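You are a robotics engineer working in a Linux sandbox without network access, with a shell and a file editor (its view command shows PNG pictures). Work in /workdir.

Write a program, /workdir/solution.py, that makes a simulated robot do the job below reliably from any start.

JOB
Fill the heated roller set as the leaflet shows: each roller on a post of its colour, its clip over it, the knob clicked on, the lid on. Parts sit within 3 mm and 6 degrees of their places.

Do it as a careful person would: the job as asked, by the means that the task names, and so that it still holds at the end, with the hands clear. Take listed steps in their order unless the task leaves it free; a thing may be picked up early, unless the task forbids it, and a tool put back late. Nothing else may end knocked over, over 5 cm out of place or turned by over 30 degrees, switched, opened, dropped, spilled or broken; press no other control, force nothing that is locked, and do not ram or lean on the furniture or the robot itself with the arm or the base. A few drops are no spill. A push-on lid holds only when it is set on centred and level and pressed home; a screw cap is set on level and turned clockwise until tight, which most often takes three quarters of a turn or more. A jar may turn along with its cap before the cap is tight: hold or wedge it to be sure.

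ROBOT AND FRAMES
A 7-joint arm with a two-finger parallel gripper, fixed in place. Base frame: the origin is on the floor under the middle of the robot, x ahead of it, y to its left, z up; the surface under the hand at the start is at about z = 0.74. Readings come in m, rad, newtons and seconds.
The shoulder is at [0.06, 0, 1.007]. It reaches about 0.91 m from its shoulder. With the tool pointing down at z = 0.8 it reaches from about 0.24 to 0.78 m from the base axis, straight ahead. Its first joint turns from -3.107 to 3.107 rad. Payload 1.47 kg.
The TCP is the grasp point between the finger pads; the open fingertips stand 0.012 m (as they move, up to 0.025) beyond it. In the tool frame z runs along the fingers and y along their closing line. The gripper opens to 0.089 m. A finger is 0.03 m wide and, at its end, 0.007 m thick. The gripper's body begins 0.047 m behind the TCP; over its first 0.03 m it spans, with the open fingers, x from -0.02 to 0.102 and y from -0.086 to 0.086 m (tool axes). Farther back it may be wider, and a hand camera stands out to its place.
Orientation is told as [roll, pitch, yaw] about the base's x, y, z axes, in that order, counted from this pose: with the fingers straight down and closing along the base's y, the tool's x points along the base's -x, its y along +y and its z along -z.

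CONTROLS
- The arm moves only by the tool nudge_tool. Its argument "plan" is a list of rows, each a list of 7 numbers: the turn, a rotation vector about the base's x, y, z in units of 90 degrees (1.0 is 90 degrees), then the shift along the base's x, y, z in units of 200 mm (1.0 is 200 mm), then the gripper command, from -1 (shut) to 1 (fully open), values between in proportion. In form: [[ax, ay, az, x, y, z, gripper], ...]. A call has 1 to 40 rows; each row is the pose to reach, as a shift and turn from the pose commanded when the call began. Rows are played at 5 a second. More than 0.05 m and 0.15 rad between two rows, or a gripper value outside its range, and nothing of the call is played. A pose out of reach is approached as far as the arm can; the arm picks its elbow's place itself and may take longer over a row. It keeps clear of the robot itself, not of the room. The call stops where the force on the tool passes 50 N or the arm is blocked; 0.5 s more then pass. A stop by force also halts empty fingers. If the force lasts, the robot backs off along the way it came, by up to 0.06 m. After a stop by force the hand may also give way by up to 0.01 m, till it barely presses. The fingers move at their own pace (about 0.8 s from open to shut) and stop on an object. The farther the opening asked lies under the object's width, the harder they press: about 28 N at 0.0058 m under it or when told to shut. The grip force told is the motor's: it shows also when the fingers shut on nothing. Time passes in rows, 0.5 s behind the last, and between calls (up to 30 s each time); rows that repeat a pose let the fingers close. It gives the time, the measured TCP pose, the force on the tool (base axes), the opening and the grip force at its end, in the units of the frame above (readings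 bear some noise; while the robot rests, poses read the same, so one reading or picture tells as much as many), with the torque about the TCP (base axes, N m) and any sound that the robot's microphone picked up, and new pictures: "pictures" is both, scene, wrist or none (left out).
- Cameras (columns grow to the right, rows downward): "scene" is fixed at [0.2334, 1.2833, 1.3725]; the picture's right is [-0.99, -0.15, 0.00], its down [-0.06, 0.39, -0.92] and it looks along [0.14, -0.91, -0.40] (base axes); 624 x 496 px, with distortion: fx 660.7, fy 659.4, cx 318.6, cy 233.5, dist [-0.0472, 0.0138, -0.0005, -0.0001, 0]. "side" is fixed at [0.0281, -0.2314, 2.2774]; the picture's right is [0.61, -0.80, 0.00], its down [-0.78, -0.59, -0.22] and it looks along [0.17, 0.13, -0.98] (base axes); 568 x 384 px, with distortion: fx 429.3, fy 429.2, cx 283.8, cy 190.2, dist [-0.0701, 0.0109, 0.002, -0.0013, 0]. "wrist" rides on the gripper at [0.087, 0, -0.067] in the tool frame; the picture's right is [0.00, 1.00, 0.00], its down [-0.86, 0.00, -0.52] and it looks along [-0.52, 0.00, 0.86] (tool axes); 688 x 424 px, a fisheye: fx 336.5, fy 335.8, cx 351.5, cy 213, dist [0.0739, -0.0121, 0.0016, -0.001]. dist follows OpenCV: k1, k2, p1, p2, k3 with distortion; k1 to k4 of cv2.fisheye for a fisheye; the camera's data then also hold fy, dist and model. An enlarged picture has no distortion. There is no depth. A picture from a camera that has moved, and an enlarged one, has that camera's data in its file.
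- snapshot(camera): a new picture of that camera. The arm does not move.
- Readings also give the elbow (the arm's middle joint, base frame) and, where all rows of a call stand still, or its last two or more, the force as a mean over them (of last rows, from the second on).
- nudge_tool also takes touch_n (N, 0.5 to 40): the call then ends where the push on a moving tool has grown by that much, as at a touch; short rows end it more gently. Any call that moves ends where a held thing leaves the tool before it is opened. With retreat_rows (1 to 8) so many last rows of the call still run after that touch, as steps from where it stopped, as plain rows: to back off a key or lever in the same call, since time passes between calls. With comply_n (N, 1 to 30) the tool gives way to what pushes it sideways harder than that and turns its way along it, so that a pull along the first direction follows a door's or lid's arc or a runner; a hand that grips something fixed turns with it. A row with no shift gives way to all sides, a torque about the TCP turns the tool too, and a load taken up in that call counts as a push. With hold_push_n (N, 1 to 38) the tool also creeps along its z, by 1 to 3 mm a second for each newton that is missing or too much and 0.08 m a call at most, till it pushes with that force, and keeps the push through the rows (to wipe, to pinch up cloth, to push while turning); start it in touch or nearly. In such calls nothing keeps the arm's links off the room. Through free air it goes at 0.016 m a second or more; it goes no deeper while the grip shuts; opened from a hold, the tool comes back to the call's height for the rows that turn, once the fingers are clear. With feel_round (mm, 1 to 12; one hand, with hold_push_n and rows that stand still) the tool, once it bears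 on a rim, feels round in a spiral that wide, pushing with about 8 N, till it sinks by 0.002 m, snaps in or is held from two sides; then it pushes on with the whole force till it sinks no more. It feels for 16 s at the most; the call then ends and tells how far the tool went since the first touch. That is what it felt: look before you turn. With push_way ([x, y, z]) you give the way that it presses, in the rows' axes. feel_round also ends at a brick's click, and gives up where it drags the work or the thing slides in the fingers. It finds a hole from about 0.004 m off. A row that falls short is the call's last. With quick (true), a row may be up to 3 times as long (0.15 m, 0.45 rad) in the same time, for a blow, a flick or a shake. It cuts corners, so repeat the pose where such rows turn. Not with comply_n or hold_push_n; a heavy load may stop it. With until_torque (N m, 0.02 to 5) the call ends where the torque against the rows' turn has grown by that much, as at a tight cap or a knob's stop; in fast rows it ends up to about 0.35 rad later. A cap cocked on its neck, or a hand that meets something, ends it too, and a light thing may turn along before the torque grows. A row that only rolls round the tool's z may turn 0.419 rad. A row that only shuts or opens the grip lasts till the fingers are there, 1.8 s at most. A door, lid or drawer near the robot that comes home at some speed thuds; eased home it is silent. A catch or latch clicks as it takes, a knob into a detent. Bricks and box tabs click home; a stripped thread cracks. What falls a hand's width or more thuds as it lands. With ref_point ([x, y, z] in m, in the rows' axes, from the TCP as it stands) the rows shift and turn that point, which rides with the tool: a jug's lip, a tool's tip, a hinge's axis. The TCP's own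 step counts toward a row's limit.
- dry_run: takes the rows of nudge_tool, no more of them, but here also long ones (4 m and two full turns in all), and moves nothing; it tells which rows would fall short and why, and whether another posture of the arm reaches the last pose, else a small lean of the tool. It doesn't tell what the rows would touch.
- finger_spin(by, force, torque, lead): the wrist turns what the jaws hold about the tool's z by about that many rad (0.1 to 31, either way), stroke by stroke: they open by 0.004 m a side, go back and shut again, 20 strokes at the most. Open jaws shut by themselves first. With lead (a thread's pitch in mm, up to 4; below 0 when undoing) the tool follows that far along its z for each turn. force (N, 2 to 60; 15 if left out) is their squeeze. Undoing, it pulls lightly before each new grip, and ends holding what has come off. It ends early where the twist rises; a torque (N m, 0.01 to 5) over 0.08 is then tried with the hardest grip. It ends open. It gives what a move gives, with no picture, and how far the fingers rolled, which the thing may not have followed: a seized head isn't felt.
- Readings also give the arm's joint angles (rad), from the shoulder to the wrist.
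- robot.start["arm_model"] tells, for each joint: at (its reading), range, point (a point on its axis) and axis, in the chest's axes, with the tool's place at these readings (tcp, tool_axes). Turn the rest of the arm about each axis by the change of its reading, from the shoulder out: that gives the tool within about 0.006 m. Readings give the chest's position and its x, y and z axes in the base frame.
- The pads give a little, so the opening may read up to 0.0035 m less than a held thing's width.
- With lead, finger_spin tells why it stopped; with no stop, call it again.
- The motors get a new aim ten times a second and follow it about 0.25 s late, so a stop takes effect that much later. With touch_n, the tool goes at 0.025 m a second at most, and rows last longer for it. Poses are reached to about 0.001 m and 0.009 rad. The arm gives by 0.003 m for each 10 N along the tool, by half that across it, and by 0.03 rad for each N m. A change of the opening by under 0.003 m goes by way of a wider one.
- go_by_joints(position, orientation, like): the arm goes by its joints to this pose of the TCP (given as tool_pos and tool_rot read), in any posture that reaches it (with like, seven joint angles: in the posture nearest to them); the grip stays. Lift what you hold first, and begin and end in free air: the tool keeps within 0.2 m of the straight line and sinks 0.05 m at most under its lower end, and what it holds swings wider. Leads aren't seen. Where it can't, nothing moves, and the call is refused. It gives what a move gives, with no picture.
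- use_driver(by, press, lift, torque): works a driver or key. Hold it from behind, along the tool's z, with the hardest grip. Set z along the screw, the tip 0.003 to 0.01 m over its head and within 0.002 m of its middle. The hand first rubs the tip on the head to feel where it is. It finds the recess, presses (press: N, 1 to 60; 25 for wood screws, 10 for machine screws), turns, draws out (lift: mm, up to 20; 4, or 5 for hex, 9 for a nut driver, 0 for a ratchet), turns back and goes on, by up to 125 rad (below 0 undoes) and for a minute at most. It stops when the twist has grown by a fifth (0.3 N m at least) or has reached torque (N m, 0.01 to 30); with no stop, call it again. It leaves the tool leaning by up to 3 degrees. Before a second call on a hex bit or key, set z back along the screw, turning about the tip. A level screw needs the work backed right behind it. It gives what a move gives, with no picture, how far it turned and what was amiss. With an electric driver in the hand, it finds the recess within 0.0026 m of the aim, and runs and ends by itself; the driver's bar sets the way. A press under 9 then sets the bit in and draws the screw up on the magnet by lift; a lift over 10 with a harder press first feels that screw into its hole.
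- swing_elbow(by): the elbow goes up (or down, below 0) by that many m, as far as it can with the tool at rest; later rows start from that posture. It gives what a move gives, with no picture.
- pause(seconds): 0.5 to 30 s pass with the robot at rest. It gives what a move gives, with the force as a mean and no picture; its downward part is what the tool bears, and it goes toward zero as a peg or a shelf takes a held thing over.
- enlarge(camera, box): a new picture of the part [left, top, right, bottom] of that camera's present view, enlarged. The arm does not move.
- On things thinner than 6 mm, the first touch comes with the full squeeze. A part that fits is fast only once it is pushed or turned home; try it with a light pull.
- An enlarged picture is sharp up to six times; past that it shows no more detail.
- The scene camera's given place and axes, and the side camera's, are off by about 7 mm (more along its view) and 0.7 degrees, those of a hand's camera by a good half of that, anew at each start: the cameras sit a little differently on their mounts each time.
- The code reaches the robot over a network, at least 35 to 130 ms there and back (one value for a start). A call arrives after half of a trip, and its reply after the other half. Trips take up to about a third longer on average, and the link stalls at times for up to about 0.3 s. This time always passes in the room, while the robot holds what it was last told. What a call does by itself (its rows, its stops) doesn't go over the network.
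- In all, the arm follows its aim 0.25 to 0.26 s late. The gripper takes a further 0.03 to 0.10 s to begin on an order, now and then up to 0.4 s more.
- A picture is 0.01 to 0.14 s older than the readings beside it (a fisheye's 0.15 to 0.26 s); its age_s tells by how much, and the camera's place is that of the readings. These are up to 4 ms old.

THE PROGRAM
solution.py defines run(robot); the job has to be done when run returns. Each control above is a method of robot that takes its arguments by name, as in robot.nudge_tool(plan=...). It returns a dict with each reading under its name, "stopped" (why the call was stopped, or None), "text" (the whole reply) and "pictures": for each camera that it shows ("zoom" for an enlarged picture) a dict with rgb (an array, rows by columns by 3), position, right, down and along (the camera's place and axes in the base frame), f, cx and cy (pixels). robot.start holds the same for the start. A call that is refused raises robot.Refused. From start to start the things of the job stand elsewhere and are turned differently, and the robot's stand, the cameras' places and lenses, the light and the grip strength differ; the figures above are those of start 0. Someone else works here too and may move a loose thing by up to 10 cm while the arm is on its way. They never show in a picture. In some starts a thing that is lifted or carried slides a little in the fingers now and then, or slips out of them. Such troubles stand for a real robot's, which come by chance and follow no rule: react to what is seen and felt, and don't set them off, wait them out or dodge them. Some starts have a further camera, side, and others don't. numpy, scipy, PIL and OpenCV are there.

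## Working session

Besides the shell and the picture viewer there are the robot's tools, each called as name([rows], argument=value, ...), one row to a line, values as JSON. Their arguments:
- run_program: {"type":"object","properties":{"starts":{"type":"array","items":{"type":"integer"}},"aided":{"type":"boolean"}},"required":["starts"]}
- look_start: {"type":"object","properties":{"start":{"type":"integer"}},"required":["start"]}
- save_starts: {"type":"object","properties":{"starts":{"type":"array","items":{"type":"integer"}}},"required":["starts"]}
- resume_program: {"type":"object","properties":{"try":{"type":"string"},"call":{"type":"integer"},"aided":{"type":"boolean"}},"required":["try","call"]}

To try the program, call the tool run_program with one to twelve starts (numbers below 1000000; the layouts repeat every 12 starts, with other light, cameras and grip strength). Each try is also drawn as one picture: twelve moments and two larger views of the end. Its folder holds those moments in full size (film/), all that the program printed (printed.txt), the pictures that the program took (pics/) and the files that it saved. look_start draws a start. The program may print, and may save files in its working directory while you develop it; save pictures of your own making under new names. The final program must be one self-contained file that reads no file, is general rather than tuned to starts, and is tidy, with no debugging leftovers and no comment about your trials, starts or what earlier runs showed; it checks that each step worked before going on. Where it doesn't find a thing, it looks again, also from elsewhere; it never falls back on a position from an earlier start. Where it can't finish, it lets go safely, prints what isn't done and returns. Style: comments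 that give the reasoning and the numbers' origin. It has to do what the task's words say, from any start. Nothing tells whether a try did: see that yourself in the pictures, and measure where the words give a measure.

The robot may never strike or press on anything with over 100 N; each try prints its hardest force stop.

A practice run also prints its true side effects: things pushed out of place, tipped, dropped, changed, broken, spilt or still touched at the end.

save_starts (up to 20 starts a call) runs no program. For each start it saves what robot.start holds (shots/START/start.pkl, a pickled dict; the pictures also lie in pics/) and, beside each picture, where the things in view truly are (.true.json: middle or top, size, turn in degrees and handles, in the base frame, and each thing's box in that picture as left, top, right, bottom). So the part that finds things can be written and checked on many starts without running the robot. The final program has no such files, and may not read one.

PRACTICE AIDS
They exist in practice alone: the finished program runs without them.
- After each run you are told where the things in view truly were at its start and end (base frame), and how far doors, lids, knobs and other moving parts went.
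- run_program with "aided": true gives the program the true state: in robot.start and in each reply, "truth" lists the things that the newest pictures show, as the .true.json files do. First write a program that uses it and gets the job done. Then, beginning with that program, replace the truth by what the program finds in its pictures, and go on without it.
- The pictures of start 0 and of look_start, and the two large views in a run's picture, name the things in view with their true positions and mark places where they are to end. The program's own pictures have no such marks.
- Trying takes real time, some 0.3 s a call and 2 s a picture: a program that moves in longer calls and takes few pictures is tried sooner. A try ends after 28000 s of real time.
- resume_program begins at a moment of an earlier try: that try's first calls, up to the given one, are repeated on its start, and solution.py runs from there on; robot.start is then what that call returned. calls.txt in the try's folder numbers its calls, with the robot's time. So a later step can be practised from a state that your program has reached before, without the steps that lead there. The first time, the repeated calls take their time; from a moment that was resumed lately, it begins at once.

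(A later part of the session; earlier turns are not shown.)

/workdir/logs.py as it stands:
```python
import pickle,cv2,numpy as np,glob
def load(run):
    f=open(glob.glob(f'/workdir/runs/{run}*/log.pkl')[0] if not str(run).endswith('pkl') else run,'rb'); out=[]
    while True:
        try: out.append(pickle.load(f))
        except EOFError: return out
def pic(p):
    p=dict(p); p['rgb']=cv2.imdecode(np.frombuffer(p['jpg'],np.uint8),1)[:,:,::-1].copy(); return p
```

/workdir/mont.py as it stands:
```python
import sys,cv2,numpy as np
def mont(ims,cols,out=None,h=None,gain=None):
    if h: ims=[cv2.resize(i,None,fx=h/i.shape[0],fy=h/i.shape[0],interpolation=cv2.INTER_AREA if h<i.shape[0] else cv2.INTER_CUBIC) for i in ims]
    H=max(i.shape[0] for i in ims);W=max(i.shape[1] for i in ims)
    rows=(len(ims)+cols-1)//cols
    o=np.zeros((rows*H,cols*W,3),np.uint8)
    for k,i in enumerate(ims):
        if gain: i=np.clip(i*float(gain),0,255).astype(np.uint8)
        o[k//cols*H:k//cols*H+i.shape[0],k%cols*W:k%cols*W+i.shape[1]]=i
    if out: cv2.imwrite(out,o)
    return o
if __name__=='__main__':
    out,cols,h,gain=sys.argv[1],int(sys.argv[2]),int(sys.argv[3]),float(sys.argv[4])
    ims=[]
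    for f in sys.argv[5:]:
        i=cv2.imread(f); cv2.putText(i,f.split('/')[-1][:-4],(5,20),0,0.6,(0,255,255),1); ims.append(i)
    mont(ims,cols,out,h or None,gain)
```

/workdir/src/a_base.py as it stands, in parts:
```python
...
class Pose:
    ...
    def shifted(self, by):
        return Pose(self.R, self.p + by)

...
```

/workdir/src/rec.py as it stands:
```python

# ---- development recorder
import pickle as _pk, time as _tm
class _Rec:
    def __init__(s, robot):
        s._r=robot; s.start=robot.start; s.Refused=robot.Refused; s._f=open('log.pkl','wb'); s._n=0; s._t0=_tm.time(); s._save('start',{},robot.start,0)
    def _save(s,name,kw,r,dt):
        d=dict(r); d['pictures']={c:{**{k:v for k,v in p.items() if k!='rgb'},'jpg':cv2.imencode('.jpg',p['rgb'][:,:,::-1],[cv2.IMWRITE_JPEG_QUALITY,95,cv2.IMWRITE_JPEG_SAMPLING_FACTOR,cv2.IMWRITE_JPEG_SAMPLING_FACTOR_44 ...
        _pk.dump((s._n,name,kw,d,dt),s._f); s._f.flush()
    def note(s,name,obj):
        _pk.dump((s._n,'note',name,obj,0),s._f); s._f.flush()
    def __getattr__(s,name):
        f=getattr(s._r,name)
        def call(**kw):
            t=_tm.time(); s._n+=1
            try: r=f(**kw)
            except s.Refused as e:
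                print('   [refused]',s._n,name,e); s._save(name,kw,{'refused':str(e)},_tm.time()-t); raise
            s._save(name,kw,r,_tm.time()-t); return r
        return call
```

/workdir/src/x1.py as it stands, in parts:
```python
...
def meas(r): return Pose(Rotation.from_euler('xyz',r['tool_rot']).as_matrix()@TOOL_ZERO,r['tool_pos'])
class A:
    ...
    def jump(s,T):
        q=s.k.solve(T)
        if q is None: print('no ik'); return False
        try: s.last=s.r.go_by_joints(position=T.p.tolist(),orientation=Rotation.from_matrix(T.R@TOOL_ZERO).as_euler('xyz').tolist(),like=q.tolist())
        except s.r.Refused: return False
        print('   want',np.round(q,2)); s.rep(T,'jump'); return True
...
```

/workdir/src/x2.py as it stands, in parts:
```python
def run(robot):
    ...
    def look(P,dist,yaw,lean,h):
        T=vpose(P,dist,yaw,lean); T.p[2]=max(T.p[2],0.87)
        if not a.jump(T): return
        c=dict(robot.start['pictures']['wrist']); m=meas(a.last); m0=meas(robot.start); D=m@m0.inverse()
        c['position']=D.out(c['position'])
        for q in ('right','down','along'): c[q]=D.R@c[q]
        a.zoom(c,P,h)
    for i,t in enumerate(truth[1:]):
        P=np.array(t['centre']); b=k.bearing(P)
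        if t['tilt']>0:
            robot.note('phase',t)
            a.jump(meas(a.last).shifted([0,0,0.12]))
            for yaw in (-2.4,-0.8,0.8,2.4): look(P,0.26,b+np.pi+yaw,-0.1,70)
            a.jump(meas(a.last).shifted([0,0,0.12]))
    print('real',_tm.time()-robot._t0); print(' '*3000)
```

```bash
cd /workdir; grep -E "refused|no ik|REACH|real|2026" runs/00[789]*/printed.txt runs/010*/printed.txt | cut -c1-250
```

```text
runs/007_start0/printed.txt:Tue Dec 22 15:36:02 2026
runs/007_start0/printed.txt:   [refused] 1 go_by_joints it found no way there; nothing moved
runs/007_start0/printed.txt:no ik
runs/007_start0/printed.txt:no ik
runs/007_start0/printed.txt:real 73.1690788269043
runs/007_start1/printed.txt:Tue Dec 22 15:36:02 2026
runs/007_start1/printed.txt:no ik
runs/007_start1/printed.txt:no ik
runs/007_start1/printed.txt:no ik
runs/007_start1/printed.txt:no ik
runs/007_start1/printed.txt:no ik
runs/007_start1/printed.txt:real 86.47162961959839
runs/007_start2/printed.txt:Tue Dec 22 15:35:58 2026
runs/007_start2/printed.txt:no ik
runs/007_start2/printed.txt:no ik
runs/007_start2/printed.txt:no ik
runs/007_start2/printed.txt:no ik
runs/007_start2/printed.txt:no ik
runs/007_start2/printed.txt:no ik
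runs/007_start2/printed.txt:real 85.14321088790894
runs/007_start6/printed.txt:Tue Dec 22 15:36:02 2026
runs/007_start6/printed.txt:   [refused] 17 go_by_joints it found no way there; nothing moved
runs/007_start6/printed.txt:no ik
runs/007_start6/printed.txt:no ik
runs/007_start6/printed.txt:no ik
runs/007_start6/printed.txt:real 71.94768261909485grep: runs/010*/printed.txt: No such file or directory
```

```bash
cd /workdir; cat > g.py <<'EOF'
import logs,cv2,numpy as np
from mont import mont
ims=[]
for s in (0,1,2,6):
  ph=None
  for n,name,kw,r,dt in logs.load(f'007_start{s}'):
    if name=='note': ph=r; continue
    if isinstance(ph,dict) and 'zoom' in r['pictures']:
        im=logs.pic(r['pictures']['zoom'])['rgb'][:,:,::-1]; im=np.clip(255*(im/255.)**0.6,0,255).astype(np.uint8)[70:-70,70:-70].copy()
        cv2.putText(im,f"{s}/{n} {ph['name'][0]}{ph['name'].split()[-1][0]} {ph['yaw']}",(5,30),0,1,(0,255,0),2); ims.append(im)
print(len(ims)); mont(ims,8,'v/a.png',250)
EOF
python g.py
```

```text
46
```

View /workdir/v/a.png

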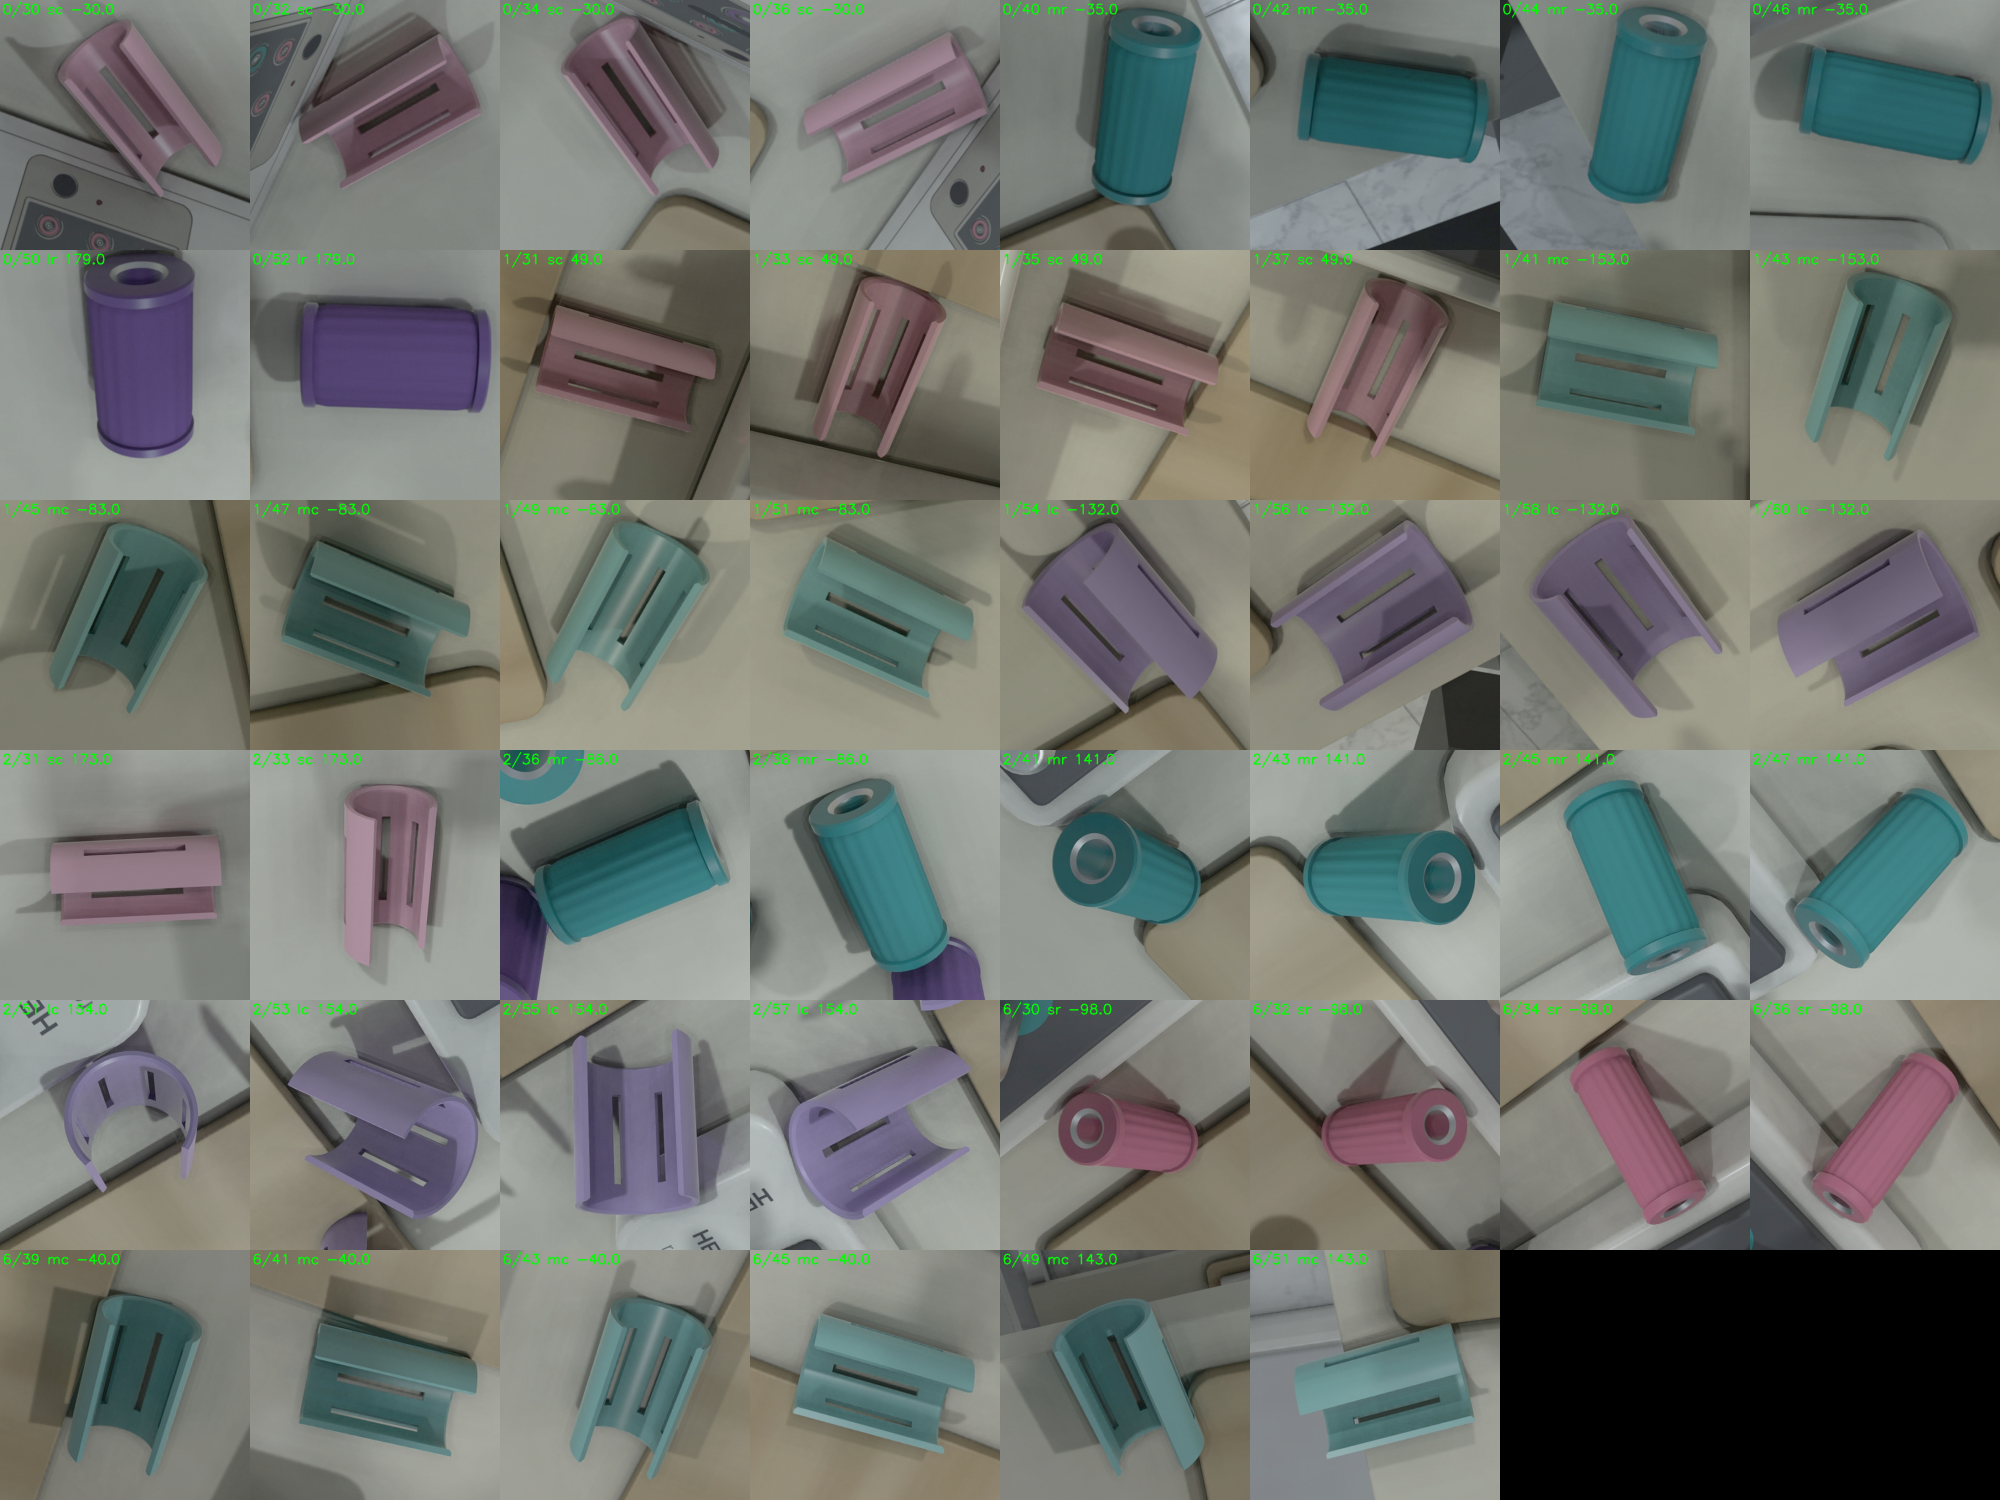

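```bash
cd /workdir; cat > g.py <<'EOF'
import logs,cv2,numpy as np
from mont import mont
ims=[]
for s,ns in ((1,(33,37,45,49)),(6,(39,43)),(0,(40,44)),(1,(54,58)),(2,(55,57))):
  for n,name,kw,r,dt in logs.load(f'007_start{s}'):
    if name!='note' and n in ns:
        im=logs.pic(r['pictures']['zoom'])['rgb'][:,:,::-1][70:370,170:560] if n not in (54,58,55,57) else logs.pic(r['pictures']['zoom'])['rgb'][:,:,::-1][(70 if s==1 else 300):(370 if s==1 else 600),110:500]
        im=np.clip((im-20.)*255/np.percentile(im-20.,99.5),0,255).astype(np.uint8).copy()
        cv2.putText(im,f"{s}/{n}",(5,20),0,.6,(0,255,0),2); ims.append(im)
mont(ims,4,'v/a.png',360)
EOF
python g.py
```

```text
(no output)
```

View /workdir/v/a.png

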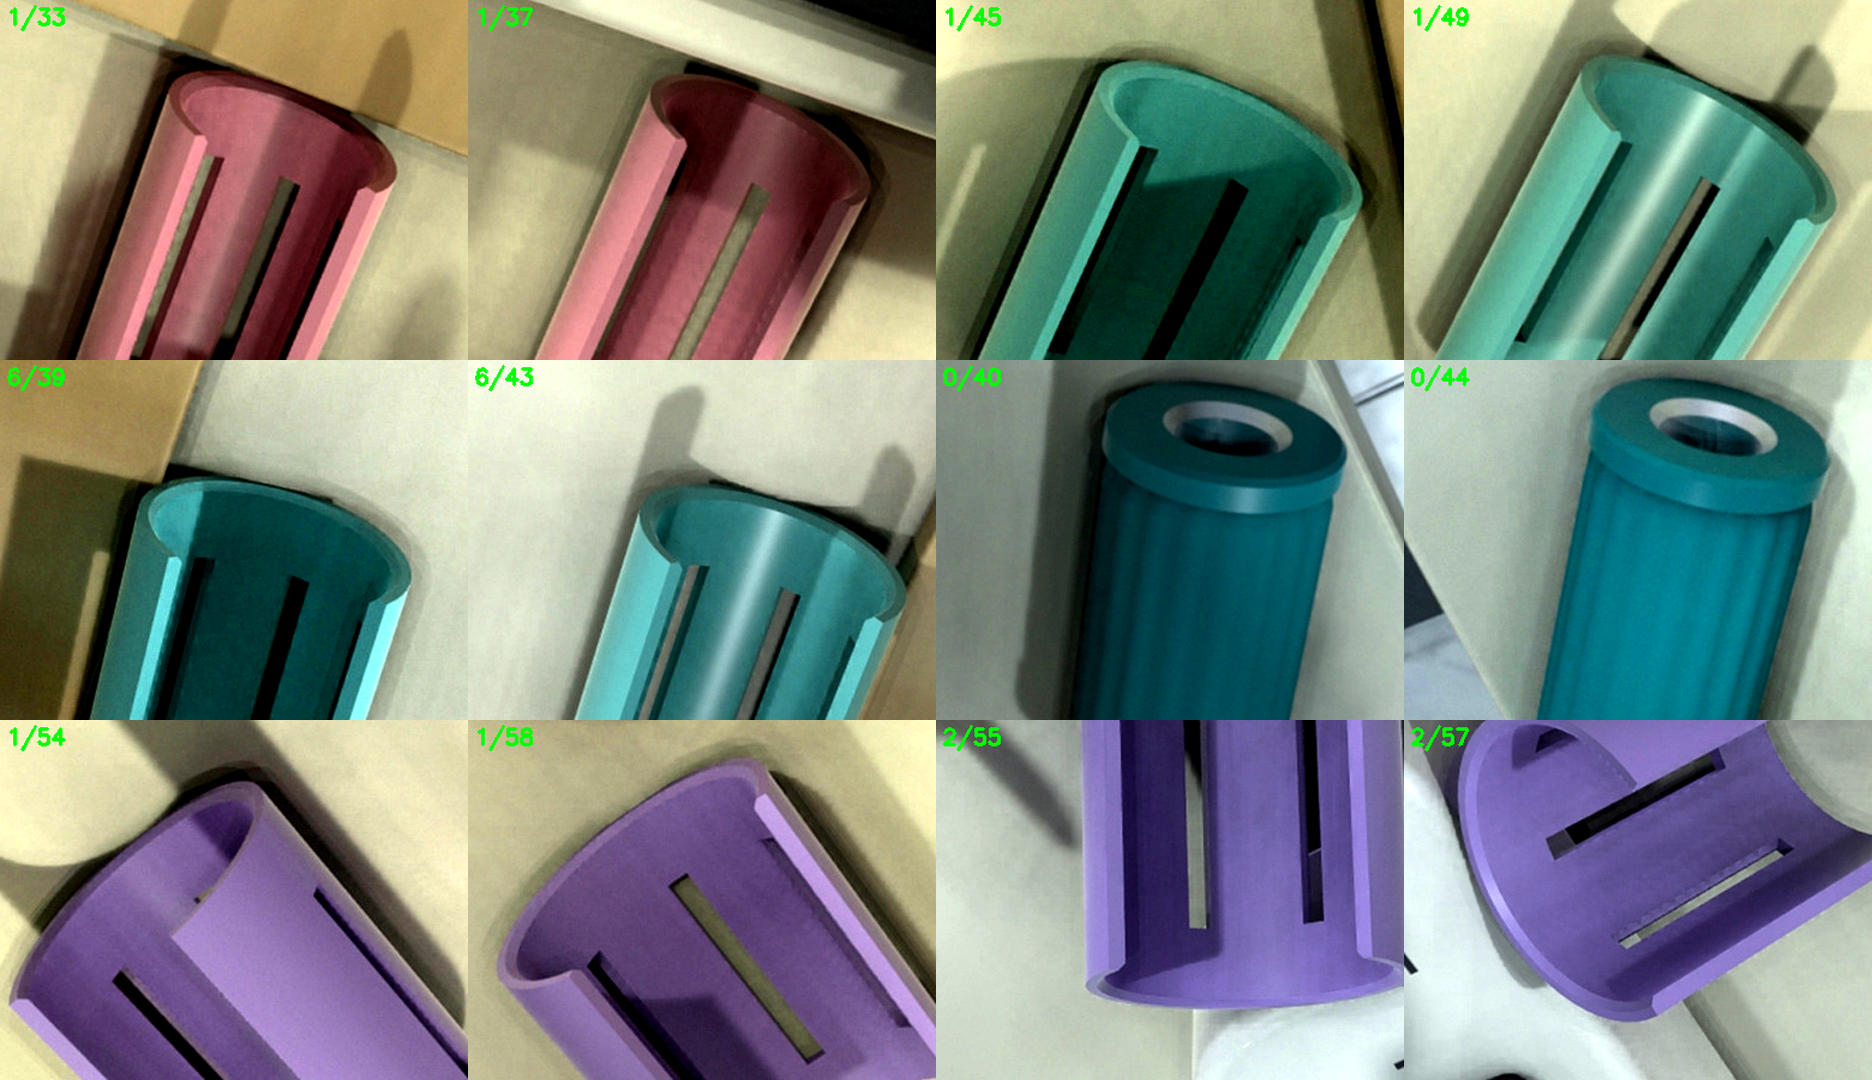

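```bash
cd /workdir; python - <<'EOF'
s=open('src/x2.py').read()
s=s.replace("""        if t['tilt']>0:
            robot.note('phase',t)
            a.jump(meas(a.last).shifted([0,0,0.12]))
            for yaw in (-2.4,-0.8,0.8,2.4): look(P,0.26,b+np.pi+yaw,-0.1,70)
""","""        if i in (0,1,7,12,13):
            robot.note('phase',t)
            for yaw in (-1.0,-2.6): look(P,0.26,b+np.pi+yaw,0.1,80)
""")
open('src/x2.py','w').write(s)
EOF
cat src/a_base.py src/rec.py src/x1.py src/x2.py > solution.py
```

```text
(no output)
```

run_program(starts=[3,4,5,7,8,9,10,11], aided=true)

```text
start 3: the program ran to its end; ended at 55 s after 46 calls; force stops 0; side effects: none; picture: runs/008_start3/film.png
truly, at the start (base frame, m): roller heater middle [0.523, 0.347, 0.79], turned 36.0 degrees; small heated roller middle [0.285, 0.644, 0.779], turned -136.0 degrees; small roller clip middle [0.368, 0.215, 0.768], turned -64.0 degrees; small heated roller middle [0.284, 0.259, 0.771], turned -40.0 degrees; small roller clip middle [0.729, -0.075, 0.776], turned -163.0 degrees; small heated roller middle [0.179, 0.757, 0.771], turned 121.0 degrees; small roller clip middle [0.787, -0.085, 0.752], turned -144.0 degrees; medium heated roller middle [0.187, 0.424, 0.779], turned 41.0 degrees; medium roller clip middle [0.622, 0.026, 0.776], turned 149.0 degrees; medium heated roller middle [0.369, 0.706, 0.754], turned -46.0 degrees; medium roller clip middle [0.309, 0.307, 0.768], turned 88.0 degrees; medium heated roller middle [0.033, 0.619, 0.771], turned 175.0 degrees; medium roller clip middle [0.492, 0.158, 0.768], turned 162.0 degrees; large heated roller middle [0.307, 0.414, 0.779], turned 47.0 degrees; large roller clip middle [0.414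, 0.629, 0.768], turned -163.0 degrees; large heated roller middle [0.132, 0.532, 0.779], turned 175.0 degrees
truly, at the end (base frame, m): roller heater middle [0.523, 0.347, 0.79], turned 36.0 degrees; small heated roller middle [0.285, 0.644, 0.779], turned -136.0 degrees; small roller clip middle [0.368, 0.215, 0.768], turned -64.0 degrees; small heated roller middle [0.284, 0.259, 0.771], turned -40.0 degrees; small roller clip middle [0.729, -0.075, 0.776], turned -163.0 degrees; small heated roller middle [0.179, 0.757, 0.771], turned 121.0 degrees; small roller clip middle [0.787, -0.085, 0.752], turned -144.0 degrees; medium heated roller middle [0.187, 0.424, 0.779], turned 41.0 degrees; medium roller clip middle [0.622, 0.026, 0.776], turned 149.0 degrees; medium heated roller middle [0.369, 0.706, 0.754], turned -46.0 degrees; medium roller clip middle [0.309, 0.307, 0.768], turned 88.0 degrees; medium heated roller middle [0.033, 0.619, 0.771], turned 175.0 degrees; medium roller clip middle [0.492, 0.158, 0.768], turned 162.0 degrees; large heated roller middle [0.307, 0.414, 0.779], turned 47.0 degrees; large roller clip middle [0.414, 0.629, 0.768], turned -163.0 degrees; large heated roller middle [0.132, 0.532, 0.779], turned 175.0 degrees

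start 4: the program ran to its end; ended at 50 s after 41 calls; force stops 0; side effects: none; picture: runs/008_start4/film.png
truly, at the start (base frame, m): roller heater middle [0.521, 0.313, 0.79], turned 42.0 degrees; small heated roller middle [0.389, 0.216, 0.771], turned 132.0 degrees; small roller clip middle [0.91, -0.062, 0.768], turned -117.0 degrees; small heated roller middle [0.211, 0.659, 0.771], turned -110.0 degrees; small roller clip middle [0.827, -0.148, 0.768], turned -63.0 degrees; small heated roller middle [0.267, 0.37, 0.779], turned 164.0 degrees; small roller clip middle [0.619, 0.152, 0.776], turned 150.0 degrees; medium heated roller middle [0.107, 0.583, 0.771], turned 72.0 degrees; medium roller clip middle [0.717, 0.175, 0.776], turned -103.0 degrees; medium heated roller middle [0.548, 0.508, 0.771], turned -145.0 degrees; medium roller clip middle [0.477, 0.143, 0.768], turned 62.0 degrees; medium heated roller middle [0.196, 0.598, 0.779], turned -146.0 degrees; medium roller clip middle [0.67, 0.108, 0.776], turned -164.0 degrees; large heated roller middle [0.276, 0.523, 0.779], turned -72.0 degrees; large roller clip middle [0.476, 0.675, 0.768], turned -106.0 degrees; large heated roller middle [0.368, 0.643, 0.779], turned -78.0 degrees
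truly, at the end (base frame, m): roller heater middle [0.521, 0.313, 0.79], turned 42.0 degrees; small heated roller middle [0.389, 0.216, 0.771], turned 132.0 degrees; small roller clip middle [0.91, -0.062, 0.768], turned -117.0 degrees; small heated roller middle [0.211, 0.659, 0.771], turned -110.0 degrees; small roller clip middle [0.827, -0.148, 0.768], turned -63.0 degrees; small heated roller middle [0.267, 0.37, 0.779], turned 164.0 degrees; small roller clip middle [0.619, 0.152, 0.776], turned 150.0 degrees; medium heated roller middle [0.107, 0.583, 0.771], turned 72.0 degrees; medium roller clip middle [0.717, 0.175, 0.776], turned -103.0 degrees; medium heated roller middle [0.548, 0.508, 0.771], turned -145.0 degrees; medium roller clip middle [0.477, 0.143, 0.768], turned 62.0 degrees; medium heated roller middle [0.196, 0.598, 0.779], turned -146.0 degrees; medium roller clip middle [0.67, 0.108, 0.776], turned -164.0 degrees; large heated roller middle [0.276, 0.523, 0.779], turned -72.0 degrees; large roller clip middle [0.476, 0.675, 0.768], turned -106.0 degrees; large heated roller middle [0.368, 0.643, 0.779], turned -78.0 degrees

start 5: the program ran to its end; ended at 61 s after 48 calls; force stops 0; side effects: none; picture: runs/008_start5/film.png
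truly, at the start (base frame, m): roller heater middle [0.411, 0.283, 0.79], turned -131.0 degrees; small heated roller middle [0.16, 0.517, 0.779], turned 35.0 degrees; small roller clip middle [0.663, -0.105, 0.776], turned 15.0 degrees; small heated roller middle [0.003, 0.465, 0.771], turned -130.0 degrees; small roller clip middle [0.535, 0.214, 0.752], turned 25.0 degrees; small heated roller middle [0.281, 0.622, 0.779], turned -169.0 degrees; small roller clip middle [0.577, 0.019, 0.776], turned 48.0 degrees; medium heated roller middle [0.078, 0.53, 0.779], turned -3.0 degrees; medium roller clip middle [0.699, -0.177, 0.768], turned -98.0 degrees; medium heated roller middle [0.242, 0.377, 0.779], turned -134.0 degrees; medium roller clip middle [0.661, 0.247, 0.776], turned 22.0 degrees; medium heated roller middle [0.159, 0.396, 0.779], turned -33.0 degrees; medium roller clip middle [0.611, 0.09, 0.776], turned 21.0 degrees; large heated roller middle [0.069, 0.388, 0.757], turned -39.0 degrees; large roller clip middle [0.207, 0.767, 0.768], turned 144.0 degrees; large heated roller middle [0.228, 0.496, 0.779], turned 179.0 degrees
truly, at the end (base frame, m): roller heater middle [0.411, 0.283, 0.79], turned -131.0 degrees; small heated roller middle [0.16, 0.517, 0.779], turned 35.0 degrees; small roller clip middle [0.663, -0.105, 0.776], turned 15.0 degrees; small heated roller middle [0.003, 0.465, 0.771], turned -130.0 degrees; small roller clip middle [0.535, 0.214, 0.752], turned 25.0 degrees; small heated roller middle [0.281, 0.622, 0.779], turned -169.0 degrees; small roller clip middle [0.577, 0.019, 0.776], turned 48.0 degrees; medium heated roller middle [0.078, 0.53, 0.779], turned -3.0 degrees; medium roller clip middle [0.699, -0.177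, 0.768], turned -98.0 degrees; medium heated roller middle [0.242, 0.377, 0.779], turned -134.0 degrees; medium roller clip middle [0.661, 0.247, 0.776], turned 22.0 degrees; medium heated roller middle [0.159, 0.396, 0.779], turned -33.0 degrees; medium roller clip middle [0.611, 0.09, 0.776], turned 21.0 degrees; large heated roller middle [0.069, 0.388, 0.757], turned -39.0 degrees; large roller clip middle [0.207, 0.767, 0.768], turned 144.0 degrees; large heated roller middle [0.228, 0.496, 0.779], turned 179.0 degrees

start 7: the program ran to its end; ended at 55 s after 46 calls; force stops 0; side effects: none; picture: runs/008_start7/film.png
truly, at the start (base frame, m): roller heater middle [0.363, 0.266, 0.79], turned -141.0 degrees; small heated roller middle [0.001, 0.662, 0.771], turned 146.0 degrees; small roller clip middle [0.616, 0.032, 0.776], turned 127.0 degrees; small heated roller middle [0.03, 0.518, 0.779], turned -178.0 degrees; small roller clip middle [0.64, -0.143, 0.768], turned -9.0 degrees; small heated roller middle [0.056, 0.411, 0.771], turned 82.0 degrees; small roller clip middle [0.494, 0.371, 0.768], turned -55.0 degrees; medium heated roller middle [0.339, 0.675, 0.771], turned 79.0 degrees; medium roller clip middle [0.566, -0.077, 0.776], turned -97.0 degrees; medium heated roller middle [-0.077, 0.584, 0.771], turned -35.0 degrees; medium roller clip middle [0.475, -0.028, 0.768], turned -118.0 degrees; medium heated roller middle [0.123, 0.47, 0.779], turned -36.0 degrees; medium roller clip middle [0.595, 0.326, 0.755], turned -56.0 degrees; large heated roller middle [0.398, 0.478, 0.771], turned 124.0 degrees; large roller clip middle [0.247, 0.783, 0.768], turned 114.0 degrees; large heated roller middle [0.165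, 0.311, 0.771], turned 155.0 degrees
truly, at the end (base frame, m): roller heater middle [0.363, 0.266, 0.79], turned -141.0 degrees; small heated roller middle [0.001, 0.662, 0.771], turned 146.0 degrees; small roller clip middle [0.616, 0.032, 0.776], turned 127.0 degrees; small heated roller middle [0.03, 0.518, 0.779], turned -178.0 degrees; small roller clip middle [0.64, -0.143, 0.768], turned -9.0 degrees; small heated roller middle [0.056, 0.411, 0.771], turned 82.0 degrees; small roller clip middle [0.494, 0.371, 0.768], turned -55.0 degrees; medium heated roller middle [0.339, 0.675, 0.771], turned 79.0 degrees; medium roller clip middle [0.566, -0.077, 0.776], turned -97.0 degrees; medium heated roller middle [-0.077, 0.584, 0.771], turned -35.0 degrees; medium roller clip middle [0.475, -0.028, 0.768], turned -118.0 degrees; medium heated roller middle [0.123, 0.47, 0.779], turned -36.0 degrees; medium roller clip middle [0.595, 0.326, 0.755], turned -56.0 degrees; large heated roller middle [0.398, 0.478, 0.771], turned 124.0 degrees; large roller clip middle [0.247, 0.783, 0.768], turned 114.0 degrees; large heated roller middle [0.165, 0.311, 0.771], turned 155.0 degrees

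start 8: the program ran to its end; ended at 58 s after 47 calls; force stops 0; side effects: none; picture: runs/008_start8/film.png
truly, at the start (base frame, m): roller heater middle [0.451, 0.359, 0.79], turned 59.0 degrees; small heated roller middle [0.153, 0.46, 0.779], turned 49.0 degrees; small roller clip middle [0.517, 0.119, 0.776], turned 113.0 degrees; small heated roller middle [0.184, 0.529, 0.779], turned 21.0 degrees; small roller clip middle [0.74, -0.052, 0.768], turned -151.0 degrees; small heated roller middle [0.166, 0.65, 0.779], turned -141.0 degrees; small roller clip middle [0.38, 0.206, 0.768], turned -162.0 degrees; medium heated roller middle [0.127, 0.745, 0.771], turned 130.0 degrees; medium roller clip middle [0.305, 0.264, 0.768], turned -179.0 degrees; medium heated roller middle [0.241, 0.603, 0.779], turned 139.0 degrees; medium roller clip middle [0.459, 0.062, 0.768], turned -118.0 degrees; medium heated roller middle [0.121, 0.494, 0.779], turned -133.0 degrees; medium roller clip middle [0.575, 0.005, 0.776], turned -149.0 degrees; large heated roller middle [0.055, 0.738, 0.771], turned -128.0 degrees; large roller clip middle [0.432, 0.53, 0.757], turned -127.0 degrees; large heated roller middle [0.023, 0.674, 0.771], turned -103.0 degrees
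truly, at the end (base frame, m): roller heater middle [0.451, 0.359, 0.79], turned 59.0 degrees; small heated roller middle [0.153, 0.46, 0.779], turned 49.0 degrees; small roller clip middle [0.517, 0.119, 0.776], turned 113.0 degrees; small heated roller middle [0.184, 0.529, 0.779], turned 21.0 degrees; small roller clip middle [0.74, -0.052, 0.768], turned -151.0 degrees; small heated roller middle [0.166, 0.65, 0.779], turned -141.0 degrees; small roller clip middle [0.38, 0.206, 0.768], turned -162.0 degrees; medium heated roller middle [0.127, 0.745, 0.771], turned 130.0 degrees; medium roller clip middle [0.305, 0.264, 0.768], turned -179.0 degrees; medium heated roller middle [0.241, 0.603, 0.779], turned 139.0 degrees; medium roller clip middle [0.459, 0.062, 0.768], turned -118.0 degrees; medium heated roller middle [0.121, 0.494, 0.779], turned -133.0 degrees; medium roller clip middle [0.575, 0.005, 0.776], turned -149.0 degrees; large heated roller middle [0.055, 0.738, 0.771], turned -128.0 degrees; large roller clip middle [0.432, 0.53, 0.757], turned -127.0 degrees; large heated roller middle [0.023, 0.674, 0.771], turned -103.0 degrees

start 9: the program ran to its end; ended at 61 s after 49 calls; force stops 0; side effects: none; picture: runs/008_start9/film.png
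truly, at the start (base frame, m): roller heater middle [0.414, -0.155, 0.79], turned -93.0 degrees; small heated roller middle [0.423, 0.265, 0.779], turned 79.0 degrees; small roller clip middle [0.474, -0.677, 0.768], turned 30.0 degrees; small heated roller middle [0.263, 0.05, 0.771], turned 103.0 degrees; small roller clip middle [0.382, -0.437, 0.776], turned 108.0 degrees; small heated roller middle [0.33, -0.012, 0.771], turned -75.0 degrees; small roller clip middle [0.3, -0.653, 0.768], turned -50.0 degrees; medium heated roller middle [0.606, -0.12, 0.771], turned -99.0 degrees; medium roller clip middle [0.481, -0.346, 0.776], turned -125.0 degrees; medium heated roller middle [0.449, 0.347, 0.771], turned 27.0 degrees; medium roller clip middle [0.456, -0.507, 0.776], turned -11.0 degrees; medium heated roller middle [0.724, 0.199, 0.771], turned 144.0 degrees; medium roller clip middle [0.44, -0.433, 0.776], turned 54.0 degrees; large heated roller middle [0.425, 0.072, 0.779], turned 91.0 degrees; large roller clip middle [0.275, 0.207, 0.757], turned 0.0 degrees; large heated roller middle [0.486, 0.283, 0.779], turned 8.0 degrees
truly, at the end (base frame, m): roller heater middle [0.414, -0.155, 0.79], turned -93.0 degrees; small heated roller middle [0.423, 0.265, 0.779], turned 79.0 degrees; small roller clip middle [0.474, -0.677, 0.768], turned 30.0 degrees; small heated roller middle [0.263, 0.05, 0.771], turned 103.0 degrees; small roller clip middle [0.382, -0.437, 0.776], turned 108.0 degrees; small heated roller middle [0.33, -0.012, 0.771], turned -75.0 degrees; small roller clip middle [0.3, -0.653, 0.768], turned -50.0 degrees; medium heated roller middle [0.606, -0.12, 0.771], turned -99.0 degrees; medium roller clip middle [0.481, -0.346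, 0.776], turned -125.0 degrees; medium heated roller middle [0.449, 0.347, 0.771], turned 27.0 degrees; medium roller clip middle [0.456, -0.507, 0.776], turned -11.0 degrees; medium heated roller middle [0.724, 0.199, 0.771], turned 144.0 degrees; medium roller clip middle [0.44, -0.433, 0.776], turned 54.0 degrees; large heated roller middle [0.425, 0.072, 0.779], turned 91.0 degrees; large roller clip middle [0.275, 0.207, 0.757], turned 0.0 degrees; large heated roller middle [0.486, 0.283, 0.779], turned 8.0 degrees

start 10: the program ran to its end; ended at 60 s after 49 calls; force stops 0; side effects: none; picture: runs/008_start10/film.png
truly, at the start (base frame, m): roller heater middle [0.487, -0.1, 0.79], turned -88.0 degrees; small heated roller middle [0.32, 0.307, 0.779], turned -120.0 degrees; small roller clip middle [0.398, -0.6, 0.768], turned -41.0 degrees; small heated roller middle [0.334, 0.403, 0.771], turned 74.0 degrees; small roller clip middle [0.406, -0.509, 0.776], turned 99.0 degrees; small heated roller middle [0.286, -0.004, 0.771], turned 70.0 degrees; small roller clip middle [0.437, -0.234, 0.752], turned -10.0 degrees; medium heated roller middle [0.436, 0.435, 0.771], turned 96.0 degrees; medium roller clip middle [0.493, -0.241, 0.768], turned -5.0 degrees; medium heated roller middle [0.419, 0.193, 0.779], turned 101.0 degrees; medium roller clip middle [0.339, -0.077, 0.768], turned 164.0 degrees; medium heated roller middle [0.262, 0.218, 0.771], turned -77.0 degrees; medium roller clip middle [0.418, -0.367, 0.776], turned 27.0 degrees; large heated roller middle [0.31, 0.088, 0.779], turned -41.0 degrees; large roller clip middle [0.578, 0.293, 0.776], turned 118.0 degrees; large heated roller middle [0.488,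 0.221, 0.779], turned -174.0 degrees
truly, at the end (base frame, m): roller heater middle [0.487, -0.1, 0.79], turned -88.0 degrees; small heated roller middle [0.32, 0.307, 0.779], turned -120.0 degrees; small roller clip middle [0.398, -0.6, 0.768], turned -41.0 degrees; small heated roller middle [0.334, 0.403, 0.771], turned 74.0 degrees; small roller clip middle [0.406, -0.509, 0.776], turned 99.0 degrees; small heated roller middle [0.286, -0.004, 0.771], turned 70.0 degrees; small roller clip middle [0.437, -0.234, 0.752], turned -10.0 degrees; medium heated roller middle [0.436, 0.435, 0.771], turned 96.0 degrees; medium roller clip middle [0.493, -0.241, 0.768], turned -5.0 degrees; medium heated roller middle [0.419, 0.193, 0.779], turned 101.0 degrees; medium roller clip middle [0.339, -0.077, 0.768], turned 164.0 degrees; medium heated roller middle [0.262, 0.218, 0.771], turned -77.0 degrees; medium roller clip middle [0.418, -0.367, 0.776], turned 27.0 degrees; large heated roller middle [0.31, 0.088, 0.779], turned -41.0 degrees; large roller clip middle [0.578, 0.293, 0.776], turned 118.0 degrees; large heated roller middle [0.488, 0.221, 0.779], turned -174.0 degrees

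start 11: the program ran to its end; ended at 67 s after 49 calls; force stops 0; side effects: none; picture: runs/008_start11/film.png
truly, at the start (base frame, m): roller heater middle [0.476, 0.266, 0.79], turned -46.0 degrees; small heated roller middle [0.359, 0.51, 0.779], turned 49.0 degrees; small roller clip middle [0.488, -0.052, 0.752], turned 125.0 degrees; small heated roller middle [0.308, 0.305, 0.771], turned -82.0 degrees; small roller clip middle [0.428, 0.106, 0.768], turned 24.0 degrees; small heated roller middle [0.144, 0.404, 0.779], turned 137.0 degrees; small roller clip middle [0.404, 0.038, 0.768], turned 129.0 degrees; medium heated roller middle [0.165, 0.291, 0.771], turned 64.0 degrees; medium roller clip middle [0.813, -0.086, 0.755], turned -144.0 degrees; medium heated roller middle [0.128, 0.613, 0.771], turned 19.0 degrees; medium roller clip middle [0.661, -0.015, 0.776], turned -143.0 degrees; medium heated roller middle [0.437, 0.56, 0.755], turned -47.0 degrees; medium roller clip middle [0.684, 0.254, 0.768], turned 62.0 degrees; large heated roller middle [0.026, 0.414, 0.771], turned 121.0 degrees; large roller clip middle [0.374, 0.445, 0.776], turned 146.0 degrees; large heated roller middle [0.317, 0.617, 0.779], turned -166.0 degrees
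truly, at the end (base frame, m): roller heater middle [0.476, 0.266, 0.79], turned -46.0 degrees; small heated roller middle [0.359, 0.51, 0.779], turned 49.0 degrees; small roller clip middle [0.488, -0.052, 0.752], turned 125.0 degrees; small heated roller middle [0.308, 0.305, 0.771], turned -82.0 degrees; small roller clip middle [0.428, 0.106, 0.768], turned 24.0 degrees; small heated roller middle [0.144, 0.404, 0.779], turned 137.0 degrees; small roller clip middle [0.404, 0.038, 0.768], turned 129.0 degrees; medium heated roller middle [0.165, 0.291, 0.771], turned 64.0 degrees; medium roller clip middle [0.813, -0.086, 0.755], turned -144.0 degrees; medium heated roller middle [0.128, 0.613, 0.771], turned 19.0 degrees; medium roller clip middle [0.661, -0.015, 0.776], turned -143.0 degrees; medium heated roller middle [0.437, 0.56, 0.755], turned -47.0 degrees; medium roller clip middle [0.684, 0.254, 0.768], turned 62.0 degrees; large heated roller middle [0.026, 0.414, 0.771], turned 121.0 degrees; large roller clip middle [0.374, 0.445, 0.776], turned 146.0 degrees; large heated roller middle [0.317, 0.617, 0.779], turned -166.0 degrees
```

```bash
cd /workdir; grep -E "refused|REACH|real|2026" runs/008*/printed.txt | cut -c1-150; cat > g.py <<'EOF'
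import logs,cv2,numpy as np,glob
from mont import mont
ims=[]
for s in range(12):
  H=np.zeros((400,400))
  for n,name,kw,r,dt in logs.load(f'00[78]_start{s}/../00[78]_start{s}'.split('/')[0]+'/log.pkl' and glob.glob(f'runs/00[78]_start{s}/log.pkl')[0]):
    if name=='note': continue
    for c,p in r['pictures'].items():
      if c in('wrist','zoom'):
        im=cv2.GaussianBlur(logs.pic(p)['rgb'].astype(np.float32),(0,0),1); l=np.log(im+8)
        a=l[...,0]-l[...,1]; b=l[...,2]-l[...,1]
        H+=np.histogram2d(-b.ravel(),a.ravel(),400,[[-1.6,1.6],[-1.6,1.6]])[0]
  im=cv2.applyColorMap((np.log1p(H)/np.log1p(H.max())*255).astype(np.uint8),cv2.COLORMAP_INFERNO)
  for g in (75,137,200,262,325): im[g,::3]=128; im[::3,g]=128
  cv2.putText(im,str(s),(5,20),0,.6,(0,255,0),2); ims.append(im)
mont(ims,4,'v/a.png')
EOF
python g.py
```

```text
runs/008_start10/printed.txt:Tue Dec 22 15:39:49 2026
runs/008_start10/printed.txt:   [refused] 1 go_by_joints it found no way there; nothing moved
runs/008_start10/printed.txt:real 67.19476175308228
runs/008_start11/printed.txt:Tue Dec 22 15:39:18 2026
runs/008_start11/printed.txt:real 75.6726222038269
runs/008_start3/printed.txt:Tue Dec 22 15:39:46 2026
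runs/008_start3/printed.txt:real 61.80142402648926
runs/008_start4/printed.txt:Tue Dec 22 15:39:49 2026
runs/008_start4/printed.txt:real 58.82300424575806
runs/008_start5/printed.txt:Tue Dec 22 15:39:45 2026
runs/008_start5/printed.txt:real 67.77768063545227
runs/008_start7/printed.txt:Tue Dec 22 15:39:20 2026
runs/008_start7/printed.txt:   [refused] 17 go_by_joints it found no way there; nothing moved
runs/008_start7/printed.txt:real 63.91222333908081
runs/008_start8/printed.txt:Tue Dec 22 15:39:18 2026
runs/008_start8/printed.txt:   [refused] 17 go_by_joints it found no way there; nothing moved
runs/008_start8/printed.txt:real 66.04782152175903
runs/008_start9/printed.txt:Tue Dec 22 15:39:18 2026
runs/008_start9/printed.txt:real 71.1927261352539
```

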